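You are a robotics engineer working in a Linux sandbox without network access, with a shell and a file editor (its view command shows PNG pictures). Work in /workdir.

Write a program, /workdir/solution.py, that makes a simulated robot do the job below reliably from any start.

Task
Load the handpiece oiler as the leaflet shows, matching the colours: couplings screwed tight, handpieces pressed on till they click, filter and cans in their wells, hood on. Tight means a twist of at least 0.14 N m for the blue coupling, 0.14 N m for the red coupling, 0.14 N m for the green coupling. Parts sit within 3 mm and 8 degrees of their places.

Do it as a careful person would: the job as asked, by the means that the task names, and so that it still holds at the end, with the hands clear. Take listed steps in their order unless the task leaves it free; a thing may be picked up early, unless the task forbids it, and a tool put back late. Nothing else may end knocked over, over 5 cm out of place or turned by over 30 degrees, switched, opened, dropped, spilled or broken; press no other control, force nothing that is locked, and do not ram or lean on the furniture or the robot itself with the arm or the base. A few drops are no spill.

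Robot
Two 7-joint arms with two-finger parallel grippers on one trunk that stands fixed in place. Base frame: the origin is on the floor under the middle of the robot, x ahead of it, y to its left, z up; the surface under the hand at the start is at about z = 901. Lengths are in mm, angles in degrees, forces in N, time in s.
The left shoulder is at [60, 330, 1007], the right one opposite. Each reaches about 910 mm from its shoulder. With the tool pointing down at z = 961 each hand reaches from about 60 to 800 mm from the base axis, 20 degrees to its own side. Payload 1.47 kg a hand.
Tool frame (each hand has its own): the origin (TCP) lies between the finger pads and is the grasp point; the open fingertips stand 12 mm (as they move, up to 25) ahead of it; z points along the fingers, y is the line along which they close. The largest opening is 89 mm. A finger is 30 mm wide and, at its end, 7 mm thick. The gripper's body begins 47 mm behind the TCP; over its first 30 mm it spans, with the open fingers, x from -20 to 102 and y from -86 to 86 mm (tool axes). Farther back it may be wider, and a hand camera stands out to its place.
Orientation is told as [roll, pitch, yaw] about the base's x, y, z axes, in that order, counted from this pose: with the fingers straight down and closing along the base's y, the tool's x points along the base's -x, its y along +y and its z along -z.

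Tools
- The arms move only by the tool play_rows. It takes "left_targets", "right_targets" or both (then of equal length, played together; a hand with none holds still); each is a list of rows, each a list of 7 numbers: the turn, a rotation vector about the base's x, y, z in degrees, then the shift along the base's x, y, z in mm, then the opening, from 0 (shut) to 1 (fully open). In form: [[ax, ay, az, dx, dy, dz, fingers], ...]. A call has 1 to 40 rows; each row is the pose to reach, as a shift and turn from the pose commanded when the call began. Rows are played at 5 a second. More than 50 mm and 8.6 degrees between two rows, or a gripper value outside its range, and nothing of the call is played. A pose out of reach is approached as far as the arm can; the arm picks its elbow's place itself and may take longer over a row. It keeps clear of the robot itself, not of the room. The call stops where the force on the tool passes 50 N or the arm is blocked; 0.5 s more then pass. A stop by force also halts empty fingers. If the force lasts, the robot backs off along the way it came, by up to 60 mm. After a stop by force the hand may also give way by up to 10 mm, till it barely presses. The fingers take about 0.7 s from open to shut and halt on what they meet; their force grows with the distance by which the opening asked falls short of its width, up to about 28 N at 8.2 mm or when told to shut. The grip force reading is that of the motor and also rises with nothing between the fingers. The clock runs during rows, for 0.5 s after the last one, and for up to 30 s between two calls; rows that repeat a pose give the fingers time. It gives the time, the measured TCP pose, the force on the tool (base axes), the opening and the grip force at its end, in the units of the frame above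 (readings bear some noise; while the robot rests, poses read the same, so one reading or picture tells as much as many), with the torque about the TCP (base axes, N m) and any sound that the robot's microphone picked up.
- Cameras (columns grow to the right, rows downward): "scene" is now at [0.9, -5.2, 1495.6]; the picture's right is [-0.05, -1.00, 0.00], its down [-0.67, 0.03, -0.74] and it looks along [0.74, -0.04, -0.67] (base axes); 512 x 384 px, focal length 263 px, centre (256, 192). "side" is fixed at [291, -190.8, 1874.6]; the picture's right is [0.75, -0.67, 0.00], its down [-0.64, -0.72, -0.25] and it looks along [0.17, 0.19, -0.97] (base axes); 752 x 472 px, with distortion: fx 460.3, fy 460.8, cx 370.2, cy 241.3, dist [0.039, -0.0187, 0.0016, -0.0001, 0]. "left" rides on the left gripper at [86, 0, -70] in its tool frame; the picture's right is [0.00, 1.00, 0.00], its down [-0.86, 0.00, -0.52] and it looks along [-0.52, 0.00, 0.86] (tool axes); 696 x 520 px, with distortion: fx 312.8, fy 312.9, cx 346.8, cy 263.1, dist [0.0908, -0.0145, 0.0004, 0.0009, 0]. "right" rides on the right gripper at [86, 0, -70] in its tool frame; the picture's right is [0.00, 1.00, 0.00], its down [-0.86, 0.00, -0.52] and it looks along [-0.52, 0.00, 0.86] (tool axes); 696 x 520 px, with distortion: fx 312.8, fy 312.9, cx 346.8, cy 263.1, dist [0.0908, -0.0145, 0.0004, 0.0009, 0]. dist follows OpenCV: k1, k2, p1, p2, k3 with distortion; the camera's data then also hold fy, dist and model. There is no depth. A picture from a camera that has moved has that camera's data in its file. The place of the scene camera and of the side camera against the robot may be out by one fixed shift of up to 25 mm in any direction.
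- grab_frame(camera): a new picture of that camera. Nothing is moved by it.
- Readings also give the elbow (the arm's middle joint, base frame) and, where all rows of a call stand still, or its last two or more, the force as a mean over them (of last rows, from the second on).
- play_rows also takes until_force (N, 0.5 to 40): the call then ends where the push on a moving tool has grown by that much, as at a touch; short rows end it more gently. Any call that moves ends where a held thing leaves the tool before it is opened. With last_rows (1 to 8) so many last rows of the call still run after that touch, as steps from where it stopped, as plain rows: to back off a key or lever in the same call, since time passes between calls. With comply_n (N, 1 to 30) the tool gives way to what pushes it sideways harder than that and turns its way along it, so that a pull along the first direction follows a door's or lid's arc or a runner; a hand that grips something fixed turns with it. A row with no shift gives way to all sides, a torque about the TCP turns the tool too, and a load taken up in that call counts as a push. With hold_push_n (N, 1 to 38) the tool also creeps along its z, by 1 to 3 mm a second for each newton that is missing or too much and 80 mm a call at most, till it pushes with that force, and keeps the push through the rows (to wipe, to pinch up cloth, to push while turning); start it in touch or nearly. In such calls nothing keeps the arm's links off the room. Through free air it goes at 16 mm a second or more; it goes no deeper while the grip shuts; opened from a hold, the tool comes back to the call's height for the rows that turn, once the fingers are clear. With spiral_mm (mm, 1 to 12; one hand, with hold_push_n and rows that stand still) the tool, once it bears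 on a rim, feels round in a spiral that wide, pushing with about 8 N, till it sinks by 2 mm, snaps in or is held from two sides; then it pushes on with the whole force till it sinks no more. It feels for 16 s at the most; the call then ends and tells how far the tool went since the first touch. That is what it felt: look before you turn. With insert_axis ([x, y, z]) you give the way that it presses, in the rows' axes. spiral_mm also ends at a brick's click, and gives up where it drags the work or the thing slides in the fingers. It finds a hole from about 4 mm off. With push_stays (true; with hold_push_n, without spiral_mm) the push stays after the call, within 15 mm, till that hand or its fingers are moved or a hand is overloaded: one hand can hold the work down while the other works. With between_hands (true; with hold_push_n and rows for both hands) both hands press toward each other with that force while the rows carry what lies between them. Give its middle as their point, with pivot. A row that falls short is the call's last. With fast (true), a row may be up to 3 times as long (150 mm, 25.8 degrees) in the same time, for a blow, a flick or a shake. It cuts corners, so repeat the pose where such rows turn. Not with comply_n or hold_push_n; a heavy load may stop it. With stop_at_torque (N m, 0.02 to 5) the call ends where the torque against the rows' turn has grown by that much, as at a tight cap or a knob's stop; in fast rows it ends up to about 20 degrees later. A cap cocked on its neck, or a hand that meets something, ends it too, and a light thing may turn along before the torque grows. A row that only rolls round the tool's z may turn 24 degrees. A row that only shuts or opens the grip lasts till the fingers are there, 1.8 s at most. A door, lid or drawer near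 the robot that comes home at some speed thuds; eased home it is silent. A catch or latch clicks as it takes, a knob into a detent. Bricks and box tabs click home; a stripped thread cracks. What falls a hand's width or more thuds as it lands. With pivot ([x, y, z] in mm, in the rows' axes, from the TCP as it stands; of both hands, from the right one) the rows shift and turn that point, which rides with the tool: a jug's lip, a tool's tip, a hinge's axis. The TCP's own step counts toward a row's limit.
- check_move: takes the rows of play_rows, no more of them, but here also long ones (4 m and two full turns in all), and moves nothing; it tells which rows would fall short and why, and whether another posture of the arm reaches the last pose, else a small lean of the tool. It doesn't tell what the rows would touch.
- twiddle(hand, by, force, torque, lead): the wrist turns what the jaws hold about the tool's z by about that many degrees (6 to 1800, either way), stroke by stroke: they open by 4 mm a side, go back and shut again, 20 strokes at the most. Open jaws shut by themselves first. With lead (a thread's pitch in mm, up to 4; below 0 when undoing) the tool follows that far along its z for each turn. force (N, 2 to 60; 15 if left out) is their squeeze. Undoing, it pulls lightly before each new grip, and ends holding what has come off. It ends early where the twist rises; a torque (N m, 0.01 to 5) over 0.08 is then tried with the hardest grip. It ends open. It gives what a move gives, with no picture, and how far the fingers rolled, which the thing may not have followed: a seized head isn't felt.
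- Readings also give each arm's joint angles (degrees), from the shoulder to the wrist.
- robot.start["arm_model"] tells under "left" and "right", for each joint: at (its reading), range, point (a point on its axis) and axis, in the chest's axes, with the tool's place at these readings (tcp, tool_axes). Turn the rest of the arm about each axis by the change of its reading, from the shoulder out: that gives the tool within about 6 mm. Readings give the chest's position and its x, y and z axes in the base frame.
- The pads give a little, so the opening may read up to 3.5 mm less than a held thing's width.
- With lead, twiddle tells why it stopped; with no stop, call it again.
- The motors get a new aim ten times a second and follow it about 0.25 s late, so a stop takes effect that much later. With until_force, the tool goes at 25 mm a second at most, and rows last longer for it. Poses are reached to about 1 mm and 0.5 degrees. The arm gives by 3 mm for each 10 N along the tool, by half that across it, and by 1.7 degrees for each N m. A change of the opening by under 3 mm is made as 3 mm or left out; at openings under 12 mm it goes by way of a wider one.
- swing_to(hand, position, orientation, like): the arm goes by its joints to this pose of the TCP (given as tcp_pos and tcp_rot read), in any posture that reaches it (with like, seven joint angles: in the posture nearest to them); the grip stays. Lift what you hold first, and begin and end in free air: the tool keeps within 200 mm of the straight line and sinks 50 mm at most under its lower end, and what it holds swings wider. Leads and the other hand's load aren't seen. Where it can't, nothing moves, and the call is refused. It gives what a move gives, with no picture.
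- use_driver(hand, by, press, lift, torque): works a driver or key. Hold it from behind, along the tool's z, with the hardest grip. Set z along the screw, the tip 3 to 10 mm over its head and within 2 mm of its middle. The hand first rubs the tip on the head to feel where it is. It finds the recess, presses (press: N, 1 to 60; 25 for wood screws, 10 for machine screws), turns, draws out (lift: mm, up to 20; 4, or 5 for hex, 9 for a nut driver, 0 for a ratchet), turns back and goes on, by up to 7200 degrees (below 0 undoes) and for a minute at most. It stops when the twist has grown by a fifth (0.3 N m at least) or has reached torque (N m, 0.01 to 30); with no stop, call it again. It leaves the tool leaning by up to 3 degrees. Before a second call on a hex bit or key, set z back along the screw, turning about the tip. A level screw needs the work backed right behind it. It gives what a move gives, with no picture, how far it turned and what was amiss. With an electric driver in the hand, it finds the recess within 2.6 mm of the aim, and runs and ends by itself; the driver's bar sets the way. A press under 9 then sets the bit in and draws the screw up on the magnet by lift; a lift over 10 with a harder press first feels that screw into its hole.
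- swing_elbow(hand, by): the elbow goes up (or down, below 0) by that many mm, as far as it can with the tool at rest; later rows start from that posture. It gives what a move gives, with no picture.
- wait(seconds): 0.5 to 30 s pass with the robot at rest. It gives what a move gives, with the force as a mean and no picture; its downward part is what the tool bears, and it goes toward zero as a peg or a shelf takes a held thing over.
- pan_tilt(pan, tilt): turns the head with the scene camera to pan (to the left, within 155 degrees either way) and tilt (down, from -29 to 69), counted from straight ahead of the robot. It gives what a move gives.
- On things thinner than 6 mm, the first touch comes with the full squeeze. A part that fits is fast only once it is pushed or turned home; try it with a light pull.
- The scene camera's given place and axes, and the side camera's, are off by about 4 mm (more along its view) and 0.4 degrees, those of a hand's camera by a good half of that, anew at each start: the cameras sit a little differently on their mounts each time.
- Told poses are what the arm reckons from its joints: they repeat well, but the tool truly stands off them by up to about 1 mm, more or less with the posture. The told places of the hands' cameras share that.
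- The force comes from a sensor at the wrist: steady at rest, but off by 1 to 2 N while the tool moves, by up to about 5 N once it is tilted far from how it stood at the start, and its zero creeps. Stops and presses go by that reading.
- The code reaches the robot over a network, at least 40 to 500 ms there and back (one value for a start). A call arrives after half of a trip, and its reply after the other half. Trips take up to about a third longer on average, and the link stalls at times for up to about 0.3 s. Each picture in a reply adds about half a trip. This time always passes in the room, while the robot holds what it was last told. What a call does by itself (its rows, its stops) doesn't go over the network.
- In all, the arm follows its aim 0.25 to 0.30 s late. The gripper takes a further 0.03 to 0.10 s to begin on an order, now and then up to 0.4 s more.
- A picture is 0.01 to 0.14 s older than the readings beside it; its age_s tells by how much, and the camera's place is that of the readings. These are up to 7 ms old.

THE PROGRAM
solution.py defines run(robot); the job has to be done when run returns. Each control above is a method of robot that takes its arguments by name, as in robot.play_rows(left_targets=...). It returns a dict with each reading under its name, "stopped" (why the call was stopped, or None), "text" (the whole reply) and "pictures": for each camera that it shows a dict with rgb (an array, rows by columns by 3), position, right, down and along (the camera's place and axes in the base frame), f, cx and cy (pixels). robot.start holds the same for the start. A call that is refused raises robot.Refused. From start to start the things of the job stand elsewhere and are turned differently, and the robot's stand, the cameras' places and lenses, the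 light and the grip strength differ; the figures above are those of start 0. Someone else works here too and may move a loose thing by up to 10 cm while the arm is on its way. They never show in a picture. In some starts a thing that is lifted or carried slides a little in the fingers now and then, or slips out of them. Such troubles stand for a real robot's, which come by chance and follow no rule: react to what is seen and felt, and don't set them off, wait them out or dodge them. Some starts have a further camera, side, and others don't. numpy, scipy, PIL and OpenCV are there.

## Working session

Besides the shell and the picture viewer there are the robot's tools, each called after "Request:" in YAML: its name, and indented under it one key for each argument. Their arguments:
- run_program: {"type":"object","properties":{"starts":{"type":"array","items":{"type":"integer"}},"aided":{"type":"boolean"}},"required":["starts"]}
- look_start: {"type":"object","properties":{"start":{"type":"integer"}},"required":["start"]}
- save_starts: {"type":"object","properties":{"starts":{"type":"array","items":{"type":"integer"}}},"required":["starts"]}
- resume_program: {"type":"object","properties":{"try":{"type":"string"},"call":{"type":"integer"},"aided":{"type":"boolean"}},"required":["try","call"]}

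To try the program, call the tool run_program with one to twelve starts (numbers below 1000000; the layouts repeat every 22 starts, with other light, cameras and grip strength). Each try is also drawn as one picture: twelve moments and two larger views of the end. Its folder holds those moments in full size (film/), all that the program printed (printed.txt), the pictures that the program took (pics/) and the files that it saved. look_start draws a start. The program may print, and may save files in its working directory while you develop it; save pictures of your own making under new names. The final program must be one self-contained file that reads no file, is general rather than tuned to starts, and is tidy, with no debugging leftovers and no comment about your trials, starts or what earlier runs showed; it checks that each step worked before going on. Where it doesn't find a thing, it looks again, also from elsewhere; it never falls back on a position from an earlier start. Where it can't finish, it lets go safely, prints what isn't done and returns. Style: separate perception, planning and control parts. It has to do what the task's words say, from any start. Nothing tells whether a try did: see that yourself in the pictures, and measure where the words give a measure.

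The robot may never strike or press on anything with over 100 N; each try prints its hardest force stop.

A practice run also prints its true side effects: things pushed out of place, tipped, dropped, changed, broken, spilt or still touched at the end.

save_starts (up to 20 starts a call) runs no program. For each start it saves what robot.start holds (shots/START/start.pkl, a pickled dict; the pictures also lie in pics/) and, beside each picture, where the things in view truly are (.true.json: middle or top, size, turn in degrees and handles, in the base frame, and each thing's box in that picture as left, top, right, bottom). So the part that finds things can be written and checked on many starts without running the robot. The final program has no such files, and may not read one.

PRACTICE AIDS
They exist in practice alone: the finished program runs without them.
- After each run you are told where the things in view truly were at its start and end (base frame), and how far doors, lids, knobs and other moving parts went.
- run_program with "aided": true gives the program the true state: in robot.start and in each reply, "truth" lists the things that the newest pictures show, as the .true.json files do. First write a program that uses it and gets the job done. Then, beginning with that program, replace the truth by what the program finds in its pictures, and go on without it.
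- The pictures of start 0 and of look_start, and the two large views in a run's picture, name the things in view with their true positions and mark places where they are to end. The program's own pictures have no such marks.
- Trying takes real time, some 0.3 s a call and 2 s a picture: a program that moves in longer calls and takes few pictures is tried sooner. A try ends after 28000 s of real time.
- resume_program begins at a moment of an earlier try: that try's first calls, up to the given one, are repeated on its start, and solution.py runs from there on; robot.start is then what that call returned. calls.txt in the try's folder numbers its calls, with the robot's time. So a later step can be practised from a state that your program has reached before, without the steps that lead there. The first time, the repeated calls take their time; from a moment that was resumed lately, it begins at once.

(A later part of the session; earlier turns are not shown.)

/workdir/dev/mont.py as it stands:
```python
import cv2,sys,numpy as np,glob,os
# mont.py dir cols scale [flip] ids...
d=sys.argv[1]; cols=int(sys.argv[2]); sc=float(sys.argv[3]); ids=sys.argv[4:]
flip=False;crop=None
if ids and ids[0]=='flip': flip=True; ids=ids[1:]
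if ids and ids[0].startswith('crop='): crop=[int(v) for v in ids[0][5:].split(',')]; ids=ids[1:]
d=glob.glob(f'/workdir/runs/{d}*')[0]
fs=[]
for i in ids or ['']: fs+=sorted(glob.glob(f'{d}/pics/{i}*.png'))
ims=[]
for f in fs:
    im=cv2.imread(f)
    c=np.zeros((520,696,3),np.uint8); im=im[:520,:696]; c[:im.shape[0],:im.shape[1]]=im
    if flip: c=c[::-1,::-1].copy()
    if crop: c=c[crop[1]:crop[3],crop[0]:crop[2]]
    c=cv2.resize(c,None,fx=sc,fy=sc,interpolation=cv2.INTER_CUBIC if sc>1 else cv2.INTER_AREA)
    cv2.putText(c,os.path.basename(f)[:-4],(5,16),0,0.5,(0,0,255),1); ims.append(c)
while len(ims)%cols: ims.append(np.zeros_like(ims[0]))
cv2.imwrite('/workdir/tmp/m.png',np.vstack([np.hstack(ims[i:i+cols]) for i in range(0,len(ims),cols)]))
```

```bash
cd /workdir; grep -v "swing err\|^left_\|^chest\|^head\|elbow" runs/007*/log.txt | cut -c1-330 | tail -n +11; python3 dev/mont.py 007 4 0.62 02[6-9] 0[3-9] 1
```

```text
mist filter [516.3 196.1 908.2] 0.7820468774682083
47.1 r rows at [400.5, -120.9, 1130.3] [0.1, 0.2, 180.0] F [0.4, 0.2, 0.4] [-0.03, 0.05, 0.01] gap 29.6 0.0  
59.6 r rows at [399.5, -120.3, 1129.8] [0.1, 0.2, 179.8] F [0.2, 0.1, 0.2] [-0.01, 0.03, 0.01] gap 88.8 0.1  
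spin -120 [  1.3 -44.  -47.1] 0.8966480446927374
spin 0 [-142.4  -37.5  -23.9] 0.8543956043956044
spin 120 [ -79.7 -142.7  -28.6] 0.915068493150685
79.3 r rows at [440.9, -248.2, 985.2] [-0.2, 0.1, -170.0] F [0.3, 0.0, 0.4] [0.01, 0.04, 0.01] gap 54.8 0.1  
refit [ 439.1 -248.6  902.1] 0.8165137614678899
80.9 r rows at [439.3, -248.1, 931.0] [0.4, -0.1, -170.1] F [0.3, 0.3, 2.6] [-0.02, -0.01, 0.01] gap 55.1 0.5  
   err [20. 47. 99.] 0.42
81.9 r rows at [438.9, -248.5, 931.0] [0.1, 0.4, -169.8] F [1.5, 0.5, 4.1] [-0.11, -0.06, 0.07] gap 55.1 1.0  
   err [-20.   7.  99.] 0.46
83.0 r rows at [439.2, -248.9, 931.1] [-0.2, -0.2, -169.9] F [-1.4, -1.4, 7.6] [-0.2, -0.06, -0.03] gap 55.5 1.7  
   err [ 10. -33. 109.] 0.30
84.0 r rows at [439.5, -249.5, 930.5] [0.2, 0.2, -169.9] F [0.3, -1.1, 7.1] [-0.19, -0.06, 0.0] gap 55.5 1.3  
85.6 r rows at [440.7, -249.7, 934.0] [0.4, 0.7, -170.3] F [-0.8, -2.6, 13.3] [-0.26, -0.1, -0.05] gap 24.1 27.5  
87.8 r rows at [439.1, -249.0, 1036.8] [-0.1, -0.1, -170.1] F [0.7, -0.2, -0.4] [0.03, 0.09, 0.01] gap 24.1 28.0  
92.6 r rows at [569.5, -61.0, 995.7] [0.0, -0.2, 179.9] F [0.4, -0.2, -0.1] [0.04, 0.05, 0.01] gap 24.1 28.2  
   err [ 71. 101. -84.] 0.22
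93.5 r rows at [568.4, -61.8, 996.8] [0.0, 0.3, -179.6] F [0.4, -0.1, -0.3] [0.02, 0.06, 0.01] gap 24.1 28.5  
   err [-39.  21.  26.] 0.50
94.6 r rows at [568.6, -61.9, 996.4] [0.0, -0.2, 179.9] F [0.7, 0.0, 0.0] [0.0, 0.09, 0.0] gap 24.1 27.8  
   err [-19.  11. -14.] 0.22
95.7 r rows at [569.4, -61.9, 996.5] [0.0, 0.3, 179.9] F [0.2, -0.2, -0.1] [0.03, 0.02, 0.01] gap 24.1 28.0  
98.8 r rows at [569.3, -63.1, 988.2] [0.1, 0.4, 179.9] F [1.0, -0.8, 0.4] [0.01, 0.12, 0.02] gap 23.7 27.2 stopped in row 9 (right hand): the force on the tool changed by as much as was asked; the commanded pose now lies on the row's line, as far along as the tool got 
time: 98.8
right_tcp_pos: [569.3, -63.1, 988.2]
right_tcp_rot: [0.1, 0.4, 179.9]
right_force: [1.0, -0.8, 0.4]
right_wrist_torque: [0.01, 0.12, 0.02]
right_finger_gap: 23.7
right_gripper_force: 27.2
right_joint angles: [26.6, 19.7, 1.4, 88.1, -0.8, 72.0, 28.4]
right joints allow a turn about the tool's z of: [150.0, -210.0]
stopped in row 9 (right hand): the force on the tool changed by as much as was asked; the commanded pose now lies on the row's line, as far along as the tool got
base over plate [ 0.5 -1.1  9.7]
100.0 r wait at [569.5, -63.1, 988.1] [0.1, -0.1, 179.9] F [0.7, -2.5, 0.5] [0.02, 0.11, 0.03] gap 23.7 27.0  
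149.4 r twiddle at [568.8, -62.8, 986.9] [0.3, 0.3, 179.6] F [0.5, -0.2, -0.1] [0.03, 0.08, 0.0] gap 36.6 0.0  {'fingers rolled': 720.0, 'strokes': 6}
53.1, 1276.0]
right_tcp_pos: [568.8, -62.8, 986.9]
right_tcp_rot: [0.3, 0.3, 179.6]
right_force: [0.5, -0.2, -0.1]
right_mean force: [0.58, -0.04, -0.01]
right_wrist_torque: [0.03, 0.08, 0.0]
right_finger_gap: 36.6
right_gripper_force: 0.0
right_joint angles: [22.7, 19.8, 6.2, 88.2, -2.6, 71.9, 29.8]
fingers rolled: 720.0
strokes: 6
base over plate [ 0.  -0.8  8.4]
{'name': 'red coupling', 'centre': [568.0, -63.0, 969.0], 'size': [24.0, 24.0, 32.0], 'yaw': 125.0, 'tilt': 0, 'foot_top_z': [953.0, 985.0]}
196.8 r twiddle at [568.0, -62.7, 986.1] [0.9, 0.4, -165.0] F [0.2, 0.0, 0.2] [0.01, 0.04, 0.0] gap 35.5 0.0 the twist at the wrist rose to the torque asked for {'fingers rolled': 568.0, 'strokes': 6}
_rot: [0.9, 0.4, -165.0]
right_force: [0.2, 0.0, 0.2]
right_mean force: [0.39, -0.09, -0.12]
right_wrist_torque: [0.01, 0.04, 0.0]
right_finger_gap: 35.5
right_gripper_force: 0.0
right_joint angles: [20.3, 19.7, 9.5, 88.6, -4.4, 71.7, 15.7]
fingers rolled: 568.0
strokes: 6
stopped: the twist at the wrist rose to the torque asked for
base over plate [-0.8 -0.7  7.6]
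{'name': 'red coupling', 'centre': [568.0, -63.0, 967.0], 'size': [24.0, 24.0, 32.0], 'yaw': -90.0, 'tilt': 0, 'foot_top_z': [951.0, 984.0]}
198.6 r rows at [568.0, -62.7, 986.1] [0.9, 0.4, -165.0] F [0.5, -0.3, -0.1] [0.05, 0.06, 0.0] gap 49.6 0.0  
200.1 r rows at [567.6, -62.6, 1115.0] [0.9, 0.4, -165.0] F [0.5, 0.0, -1.0] [0.01, 0.07, 0.0] gap 49.6 0.1  
{'name': 'red coupling', 'centre': [568.0, -63.0, 967.0], 'size': [24.0, 24.0, 32.0], 'yaw': -90.0, 'tilt': 0, 'foot_top_z': [951.0, 984.0]}
refit [ 619.3 -268.6  913. ] 0.6491228070175439
203.8 r rows at [621.2, -269.7, 1046.8] [0.1, -0.2, 175.2] F [0.6, -0.1, -0.4] [0.03, 0.09, 0.0] gap 44.8 0.1  
205.2 r rows at [619.7, -268.3, 966.1] [0.0, 0.3, 175.7] F [0.2, -0.1, 2.0] [0.14, 0.03, 0.01] gap 44.8 0.6  
   err [ 36.  33. 119.] 0.40
206.2 r rows at [619.7, -268.6, 965.4] [-0.4, -0.1, 175.2] F [0.2, -0.3, 3.2] [0.22, 0.04, 0.01] gap 44.8 0.5  
   err [36.  3. 49.] 0.47
207.2 r rows at [619.1, -268.9, 965.2] [-0.3, 0.1, 175.6] F [0.8, -1.0, 3.4] [0.32, 0.03, -0.03] gap 44.8 0.5  
   err [-24. -27.  29.] 0.36
208.1 r rows at [619.4, -268.7, 965.6] [0.2, 0.3, 175.5] F [0.6, -1.1, 5.0] [0.4, 0.01, -0.02] gap 44.8 0.7  
210.1 r rows at [619.3, -269.2, 965.7] [0.6, -0.1, 175.4] F [0.0, -1.4, 5.0] [0.03, 0.08, 0.0] gap 18.5 28.2  
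211.4 r rows at [619.1, -268.7, 966.8] [0.6, -0.3, 175.4] F [1.3, -0.6, -1.0] [0.01, 0.03, 0.0] gap 18.5 27.9  
212.8 r rows at [618.8, -268.8, 972.5] [0.6, -0.3, 175.4] F [0.6, -0.3, -0.9] [0.05, 0.09, 0.0] gap 18.5 28.1  
214.2 r rows at [619.0, -268.8, 977.6] [0.6, -0.3, 175.4] F [0.3, -0.2, -0.6] [0.03, 0.03, -0.01] gap 18.5 28.2  
215.6 r rows at [618.8, -268.8, 982.6] [0.6, -0.3, 175.4] F [0.2, -0.3, -0.6] [0.05, 0.02, -0.01] gap 18.5 28.1  
217.0 r rows at [618.8, -268.2, 1076.4] [0.6, -0.5, 175.4] F [0.4, -0.2, -1.6] [0.03, 0.07, 0.0] gap 18.5 28.1  
219.9 r rows at [569.3, -62.5, 1041.8] [-0.5, 0.0, 175.5] F [0.5, -0.1, -0.9] [0.03, 0.07, 0.0] gap 18.5 28.3  
   err [ 51. -49. -71.] 0.50
220.9 r rows at [569.3, -62.3, 1042.9] [0.1, 0.0, 175.5] F [0.5, -0.2, -0.8] [0.05, 0.05, 0.0] gap 18.5 27.6  
   err [ 51. -29.  39.] 0.12
221.9 r rows at [568.3, -60.9, 1042.4] [0.1, 0.0, 175.0] F [0.1, -0.4, -1.2] [0.07, 0.01, 0.01] gap 18.5 27.3  
   err [-49. 111. -11.] 0.44
222.9 r rows at [569.3, -62.2, 1042.2] [0.0, 0.0, 175.5] F [0.3, -0.2, -0.8] [0.03, 0.04, 0.0] gap 18.5 28.1  
227.8 r rows at [568.8, -63.0, 1020.1] [0.0, 0.0, 175.5] F [0.3, 0.0, -0.4] [0.01, 0.04, 0.01] gap 18.5 28.0 stopped in row 19 (right hand): the force on the tool changed by as much as was asked; the commanded pose now lies on the row's line, as far along as the tool got 
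base over seat [ 0.  -1.   2.6]
 -210.0]
stopped in row 19 (right hand): the force on the tool changed by as much as was asked; the commanded pose now lies on the row's line, as far along as the tool got
229.8 r rows at [568.7, -62.9, 1020.1] [0.0, 0.0, 175.5] F [0.3, 0.0, -0.2] [0.0, 0.06, 0.01] gap 18.5 27.6 stopped in row 6 (right hand): the force on the tool changed by as much as was asked; the commanded pose now lies on the row's line, as far along as the tool got 
base over seat [-0.1 -0.9  2.6]
, -210.0]
stopped in row 6 (right hand): the force on the tool changed by as much as was asked; the commanded pose now lies on the row's line, as far along as the tool got
232.2 r rows at [568.8, -62.9, 1020.0] [-0.1, 0.3, 175.5] F [0.4, -0.1, -0.2] [0.01, 0.03, 0.0] gap 18.5 27.7 stopped in row 8 (right hand): the force on the tool changed by as much as was asked; the commanded pose now lies on the row's line, as far along as the tool got 
base over seat [ 0.  -0.9  2.5]
, -210.0]
stopped in row 8 (right hand): the force on the tool changed by as much as was asked; the commanded pose now lies on the row's line, as far along as the tool got
234.4 r rows at [569.0, -62.9, 1020.1] [-0.1, -0.3, 175.5] F [0.6, -0.1, 0.9] [0.01, 0.1, -0.01] gap 18.5 27.9 stopped in row 7 (right hand): the force on the tool changed by as much as was asked; the commanded pose now lies on the row's line, as far along as the tool got 
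base over seat [ 0.2 -0.9  2.6]
, -210.0]
stopped in row 7 (right hand): the force on the tool changed by as much as was asked; the commanded pose now lies on the row's line, as far along as the tool got
{'name': 'red-ringed handpiece', 'centre': [572.0, -63.0, 1012.0], 'size': [19.0, 25.0, 89.0], 'yaw': -95.0, 'tilt': 1, 'foot_top_z': [967.0, 1057.0]}
236.2 r rows at [569.0, -62.8, 1020.0] [-0.1, -0.2, 175.5] F [0.5, -0.1, 0.0] [0.02, 0.07, 0.0] gap 45.1 0.1  
237.8 r rows at [569.0, -63.1, 1104.4] [-0.1, -0.2, 175.5] F [0.5, -0.3, -0.3] [0.06, 0.07, 0.0] gap 45.1 0.0  
{'name': 'red-ringed handpiece', 'centre': [571.0, -63.0, 1012.0], 'size': [19.0, 25.0, 89.0], 'yaw': -95.0, 'tilt': 0, 'foot_top_z': [967.0, 1056.0]}
```

View /workdir/tmp/m.png

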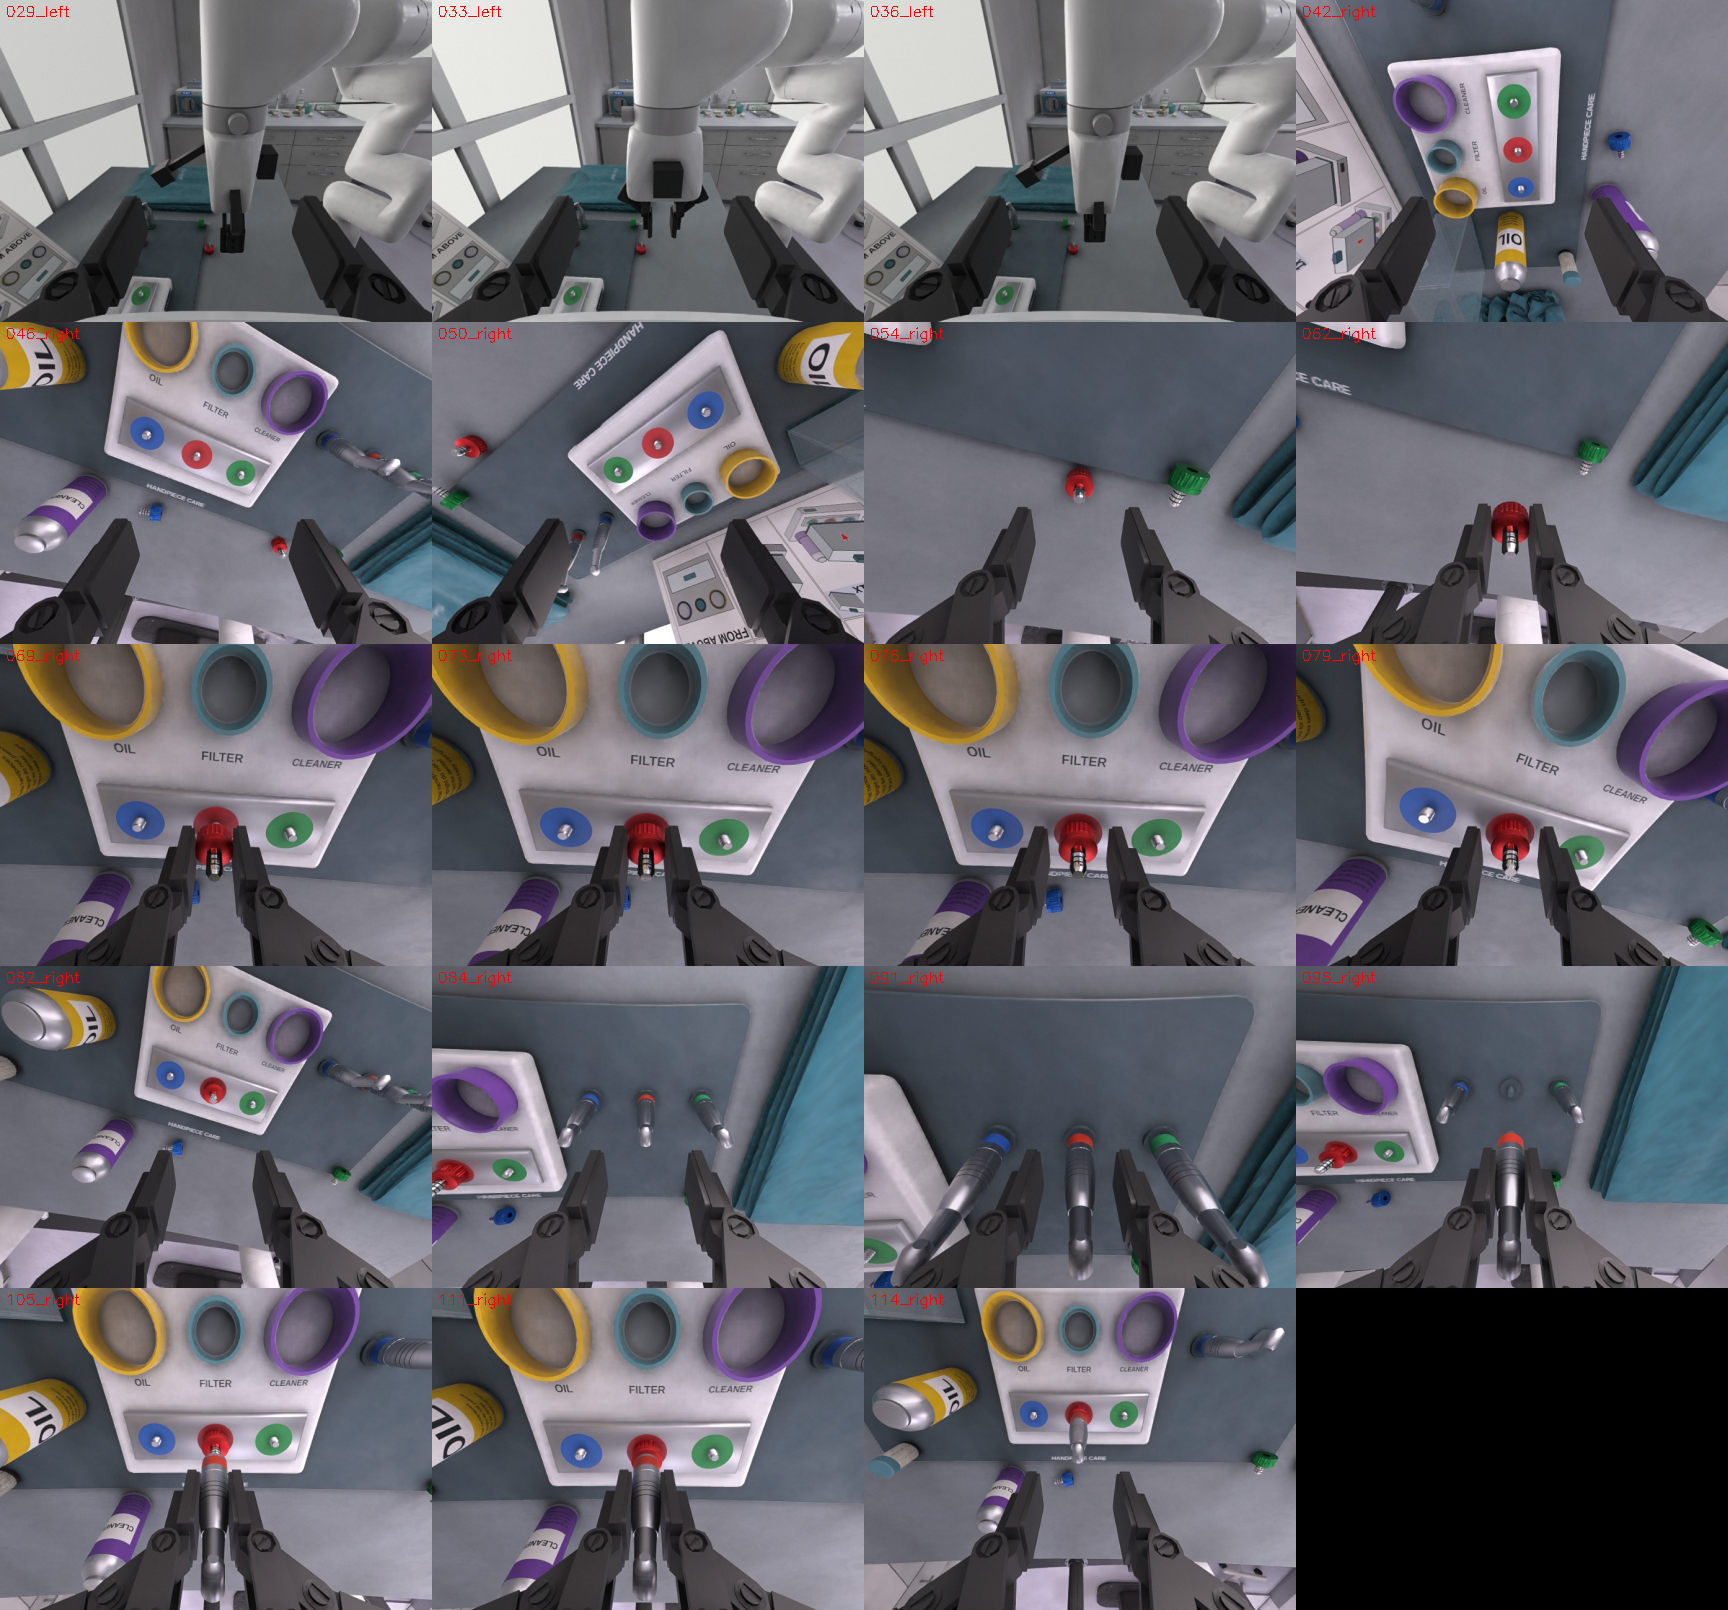

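```bash
cd /workdir && ls -la . src dev runs && wc -l src/* dev/* && cat src/a_geom.py src/b_shapes.py
```

```text
.:
total 80
drwxr-xr-x  9 agent agent  4096 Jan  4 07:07 .
drwxr-xr-x 22 root  root   4096 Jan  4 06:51 ..
drwxr-xr-x  2 agent agent  4096 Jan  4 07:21 dev
drwxr-xr-x  2 agent agent  4096 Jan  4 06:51 pics
drwxr-xr-x 18 agent agent  4096 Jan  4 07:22 runs
drwxr-xr-x 27 agent agent  4096 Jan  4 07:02 shots
-rw-r--r--  1 agent agent 41976 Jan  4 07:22 solution.py
drwxr-xr-x  2 agent agent  4096 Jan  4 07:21 src
drwxr-xr-x  3 agent agent  4096 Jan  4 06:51 start0
drwxr-xr-x  2 agent agent  4096 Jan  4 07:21 tmp

dev:
total 48
drwxr-xr-x 2 agent agent 4096 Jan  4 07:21 .
drwxr-xr-x 9 agent agent 4096 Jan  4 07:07 ..
-rw-r--r-- 1 agent agent 5105 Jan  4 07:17 ba.py
-rw-r--r-- 1 agent agent 1300 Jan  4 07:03 base0.py
-rw-r--r-- 1 agent agent 4587 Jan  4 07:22 base1.py
-rw-r--r-- 1 agent agent 1259 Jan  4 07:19 data.py
-rw-r--r-- 1 agent agent  116 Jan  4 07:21 mk.sh
-rw-r--r-- 1 agent agent  982 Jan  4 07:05 mont.py
-rw-r--r-- 1 agent agent 1391 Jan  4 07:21 t_find.py
-rw-r--r-- 1 agent agent 1372 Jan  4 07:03 truth.py

runs:
total 72
drwxr-xr-x 18 agent agent 4096 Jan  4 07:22 .
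drwxr-xr-x  9 agent agent 4096 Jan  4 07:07 ..
drwxr-xr-x  3 agent agent 4096 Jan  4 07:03 003_start13
drwxr-xr-x  4 agent agent 4096 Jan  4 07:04 004_start13
drwxr-xr-x  4 agent agent 4096 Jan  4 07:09 005_start0
drwxr-xr-x  4 agent agent 4096 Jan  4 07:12 006_start1
drwxr-xr-x  4 agent agent 4096 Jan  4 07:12 006_start10
drwxr-xr-x  4 agent agent 4096 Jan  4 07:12 006_start12
drwxr-xr-x  4 agent agent 4096 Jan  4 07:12 006_start14
drwxr-xr-x  4 agent agent 4096 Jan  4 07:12 006_start15
drwxr-xr-x  4 agent agent 4096 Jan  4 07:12 006_start16
drwxr-xr-x  4 agent agent 4096 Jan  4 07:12 006_start18
drwxr-xr-x  4 agent agent 4096 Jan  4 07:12 006_start2
drwxr-xr-x  4 agent agent 4096 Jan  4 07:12 006_start20
drwxr-xr-x  4 agent agent 4096 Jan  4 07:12 006_start3
drwxr-xr-x  4 agent agent 4096 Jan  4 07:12 006_start5
drwxr-xr-x  4 agent agent 4096 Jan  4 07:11 006_start8
drwxr-xr-x  4 agent agent 4096 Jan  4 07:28 007_start0

src:
total 48
drwxr-xr-x 2 agent agent  4096 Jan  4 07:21 .
drwxr-xr-x 9 agent agent  4096 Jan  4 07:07 ..
-rw-r--r-- 1 agent agent  3787 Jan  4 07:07 a_geom.py
-rw-r--r-- 1 agent agent  6386 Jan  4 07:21 b_shapes.py
-rw-r--r-- 1 agent agent  7421 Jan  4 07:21 c_view.py
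-rw-r--r-- 1 agent agent  2453 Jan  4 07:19 d_calib.py
-rw-r--r-- 1 agent agent 10943 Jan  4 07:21 e_find.py
-rw-r--r-- 1 agent agent  3968 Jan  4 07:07 p_kin.py
  140 src/a_geom.py
  158 src/b_shapes.py
  145 src/c_view.py
   44 src/d_calib.py
  224 src/e_find.py
   79 src/p_kin.py
   83 dev/ba.py
   22 dev/base0.py
   82 dev/base1.py
   22 dev/data.py
    1 dev/mk.sh
   19 dev/mont.py
   23 dev/t_find.py
   25 dev/truth.py
 1067 total
"""Loads the handpiece oiler: couplings, handpieces, filter, cans and hood, in the leaflet's order.

Lengths are in mm, angles in degrees, and poses are in the robot's base frame unless named otherwise.
"""
import itertools
from dataclasses import dataclass, field, replace

import cv2
import numpy as np
from scipy import ndimage
from scipy.optimize import least_squares
from scipy.spatial.transform import Rotation

# ======================================================================================
# Geometry
# ======================================================================================

X, Y, UP = np.eye(3)


def unit(v):
    v = np.asarray(v, float)
    return v / np.maximum(np.linalg.norm(v, axis=-1, keepdims=True), 1e-12)


def norm(v):
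    return float(np.linalg.norm(v))


def level(v):
    """The horizontal part of a vector."""
    return np.array([v[0], v[1], 0.0])


def heading(degrees):
    return np.array([np.cos(np.radians(degrees)), np.sin(np.radians(degrees)), 0.0])


def azimuth(v):
    return float(np.degrees(np.arctan2(v[1], v[0])))


def wrap(degrees, period=360.0):
    return (degrees + period / 2) % period - period / 2


def angle_between(a, b):
    return float(np.degrees(np.arccos(np.clip(unit(a) @ unit(b), -1, 1))))


def turn(rotvec):
    """Rotation matrix of a rotation vector given in degrees."""
    return Rotation.from_rotvec(np.asarray(rotvec, float), degrees=True).as_matrix()


def turn_of(matrix):
    return Rotation.from_matrix(matrix).as_rotvec(degrees=True)


def turn_onto(a, b):
    """The least rotation that takes direction a to direction b."""
    across = np.cross(a, b)
    if norm(across) < 1e-9:
        across = axes_along(a)[:, 0]
    return turn(unit(across) * angle_between(a, b))


def axes_along(z, x=None):
    """Right-handed axes with the given z, and x as near to the hint as it can be."""
    z = unit(z)
    if x is None or norm(np.cross(z, x)) < 1e-6:
        x = X if abs(z[0]) < 0.8 else Y
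    y = unit(np.cross(z, x))
    return np.column_stack([np.cross(y, z), y, z])


class Pose:
    """A rigid frame: origin p and axes as the columns of R."""

    def __init__(self, p=(0, 0, 0), R=np.eye(3)):
        self.p = np.array(p, float)
        self.R = np.array(R, float)

    def __matmul__(self, other):
        return Pose(self.p + self.R @ other.p, self.R @ other.R)

    def inv(self):
        return Pose(-self.R.T @ self.p, self.R.T)

    def at(self, points):
        return np.asarray(points, float) @ self.R.T + self.p

    def local(self, points):
        return (np.asarray(points, float) - self.p) @ self.R

    def shifted(self, by):
        return Pose(self.p + by, self.R)

    def turned(self, rotvec, about=None):
        about = self.p if about is None else about
        R = turn(rotvec)
        return Pose(about + R @ (self.p - about), R @ self.R)

    def towards(self, other, share):
        return Pose(self.p + share * (other.p - self.p), turn(share * turn_of(other.R @ self.R.T)) @ self.R)

    def angle_to(self, other):
        return norm(turn_of(other.R @ self.R.T))

    @property
    def x(self):
        return self.R[:, 0]

    @property
    def y(self):
        return self.R[:, 1]

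    @property
    def z(self):
        return self.R[:, 2]


TOOL_AT_ZERO = np.diag([-1.0, 1.0, -1.0])


def tool_axes(roll_pitch_yaw):
    return Rotation.from_euler("xyz", roll_pitch_yaw, degrees=True).as_matrix() @ TOOL_AT_ZERO


def tool_angles(R):
    return Rotation.from_matrix(R @ TOOL_AT_ZERO).as_euler("xyz", degrees=True)


def tool_down(camera_side, lean=0.0):
    """Tool axes with the camera toward an azimuth; a positive lean swings the fingers toward that side."""
    x = heading(camera_side)
    R = axes_along(-UP, x)
    return turn(R[:, 1] * lean) @ R


# ======================================================================================
# The shapes of the things (at scale 1; the scale is measured on the oiler) and of the hand
# ======================================================================================

@dataclass(frozen=True)
class Round:
    """A cylinder or cone about an upright axis."""
    colour: str
    low: float
    high: float
    radius: float
    top_radius: float = 0.0
    x: float = 0.0
    y: float = 0.0

    def scaled(self, s):
        return Round(self.colour, *(s * v for v in (self.low, self.high, self.radius, self.top_radius, self.x, self.y)))

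    @property
    def middle(self):
        return np.array([self.x, self.y, (self.low + self.high) / 2])

    def radius_at(self, z):
        return np.interp(z, [self.low, self.high], [self.radius, self.top_radius]) if self.top_radius else self.radius

    def ring(self, z, count, share=1.0):
        a = np.linspace(0, 2 * np.pi, count, endpoint=False)
        r = share * self.radius_at(z)
        return np.column_stack([self.x + r * np.cos(a), self.y + r * np.sin(a), np.full(count, z)])

    def corners(self, count=48):
        return np.vstack([self.ring(self.low, count), self.ring(self.high, count)])

    def skin(self):
        """Points all over the surface."""
        levels = np.linspace(self.low, self.high, int((self.high - self.low) / 10) + 2)
        return np.vstack([self.ring(z, 12) for z in levels])

    def distance(self, p):
        out = np.hypot(p[..., 0] - self.x, p[..., 1] - self.y) - self.radius_at(p[..., 2])
        over = np.abs(p[..., 2] - self.middle[2]) - (self.high - self.low) / 2
        return np.hypot(np.maximum(out, 0), np.maximum(over, 0)) + np.minimum(np.maximum(out, over), 0)


@dataclass(frozen=True)
class Box:
    colour: str
    low: tuple
    high: tuple

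    def scaled(self, s):
        return Box(self.colour, tuple(s * v for v in self.low), tuple(s * v for v in self.high))

    @property
    def middle(self):
        return np.add(self.low, self.high) / 2

    def corners(self, count=None):
        return np.array(list(itertools.product(*zip(self.low, self.high))), float)

    def skin(self, spacing=14.0):
        """Points all over the surface."""
        lines = [np.linspace(a, b, int((b - a) / spacing) + 2) for a, b in zip(self.low, self.high)]
        points = np.array(list(itertools.product(*lines)))
        return points[self.distance(points) > -1e-6]

    def distance(self, p):
        d = np.abs(p - self.middle) - np.subtract(self.high, self.low) / 2
        return np.linalg.norm(np.maximum(d, 0), axis=-1) + np.minimum(d.max(-1), 0)


@dataclass(eq=False)
class Thing:
    """A rigid thing. Its frame has the origin in the middle of its foot and z upward; it is known by solids[0]."""
    name: str
    kind: str
    solids: list
    pose: Pose = None
    seat: Pose = None
    seated: bool = False

    @property
    def key(self):
        return self.solids[0]

    @property
    def colour(self):
        return self.key.colour

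    @property
    def height(self):
        return max(s.corners(4)[:, 2].max() for s in self.solids)

    @property
    def centre(self):
        return self.pose.at(self.key.middle)

    @property
    def upright(self):
        return self.pose.z[2] > 0.9

    def skin(self):
        return np.vstack([s.skin() for s in self.solids])

    def distance(self, local_points):
        return np.min([s.distance(local_points) for s in self.solids], 0)


# The oiler's frame: origin under its middle on the board, x toward the wells, y to the left.
STUD_X, WELL_X, DECK_Z, PLATE_Z, STUD_TOP = -38.0, 52.0, 38.0, 45.1, 55.0
STUD_Y = {"blue": 58.0, "red": 0.0, "green": -58.0}
WELL_Y = {"yellow": 64.0, "teal": 0.0, "purple": -64.0}
BOARD_THICKNESS = 7.7
OILER_MARKS = ([Round(c, PLATE_Z - 0.01, PLATE_Z, 17.85, 0, STUD_X, y) for c, y in STUD_Y.items()]
               + [Round(c, DECK_Z, 62.2, 26.7, 0, WELL_X, WELL_Y[c]) for c in ("yellow", "purple")]
               + [Round("teal", DECK_Z, 55.3, 19.3, 0, WELL_X, 0)])
OILER_BODY = ([Box("white", (-88, -102, 0), (88, 102, DECK_Z)), Box("steel", (-65, -87, DECK_Z), (-11, 87, PLATE_Z))]
              + [Round("steel", PLATE_Z, STUD_TOP, 4, 0, STUD_X, y) for y in STUD_Y.values()])


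def make_parts(scale):
    """The loose parts in the leaflet's order, each with its seat in the oiler's frame."""
    def part(name, kind, seat, *solids):
        return Thing(name, kind, [s.scaled(scale) for s in solids], seat=Pose(scale * np.array(seat)))

    couplings = [part(f"{c} coupling", "coupling", (STUD_X, y, PLATE_Z), Round(c, 0, 16, 12.8),
                      Round("steel", 16, 35, 4.8)) for c, y in STUD_Y.items()]
    handpieces = [part(f"{c}-ringed handpiece", "handpiece", (STUD_X, y, PLATE_Z + 16), Round(c, 3, 11, 9.6),
                       Round("steel", 0, 3, 9.6), Round("steel", 11, 42, 10), Round("steel", 42, 64, 10, 7),
                       Round("steel", 64, 86, 7, 0, 3), Box("steel", (-2, -5, 86), (17, 5, 96)))
                  for c, y in STUD_Y.items()]
    mist_filter = part("mist filter", "filter", (WELL_X, 0, DECK_Z), Round("teal", 44, 56, 15),
                       Round("cream", 7, 44, 14.8), Round("black", 0, 7, 15))
    cans = [part(name, "can", (WELL_X, WELL_Y[c], DECK_Z), Round(c, 7, 96, 22.5), Round("steel", 0, 7, 22.5),
                 Round("steel", 96, 110, 22.5, 14), Round("steel", 110, 116, 13))
            for name, c in (("cleaner can", "purple"), ("oil can", "yellow"))]
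    hood = part("splash hood", "hood", (STUD_X, 0, DECK_Z), Box("teal", (-7, -22, 138), (7, 22, 149)),
                Box("clear", (-30, -90, 0), (30, 90, 138)))
    return couplings + handpieces + [mist_filter] + cans + [hood]


WIDEST_GAP = 88.8


def fingertip(gap):
    """How far the fingertips stand ahead of the TCP: they swing on links of 55 mm."""
    return np.sqrt(55.0 ** 2 - (gap / 2 - 8.94) ** 2) - 30.04


def finger_boxes(gap):
    """Finger, knuckle and link of both sides, in the tool frame."""
    y, z = gap / 2, fingertip(gap)
    one_side = [((-15, y, z - 39), (15, y + 8, z)), ((-10, y - 4, z - 54), (10, y + 19, z - 39)),
                ((-12, y - 12, z - 70), (12, y + 36, z - 51))]
    return ([Box("black", a, b) for a, b in one_side]
            + [Box("black", (a[0], -b[1], a[2]), (b[0], -a[1], b[2])) for a, b in one_side])
```

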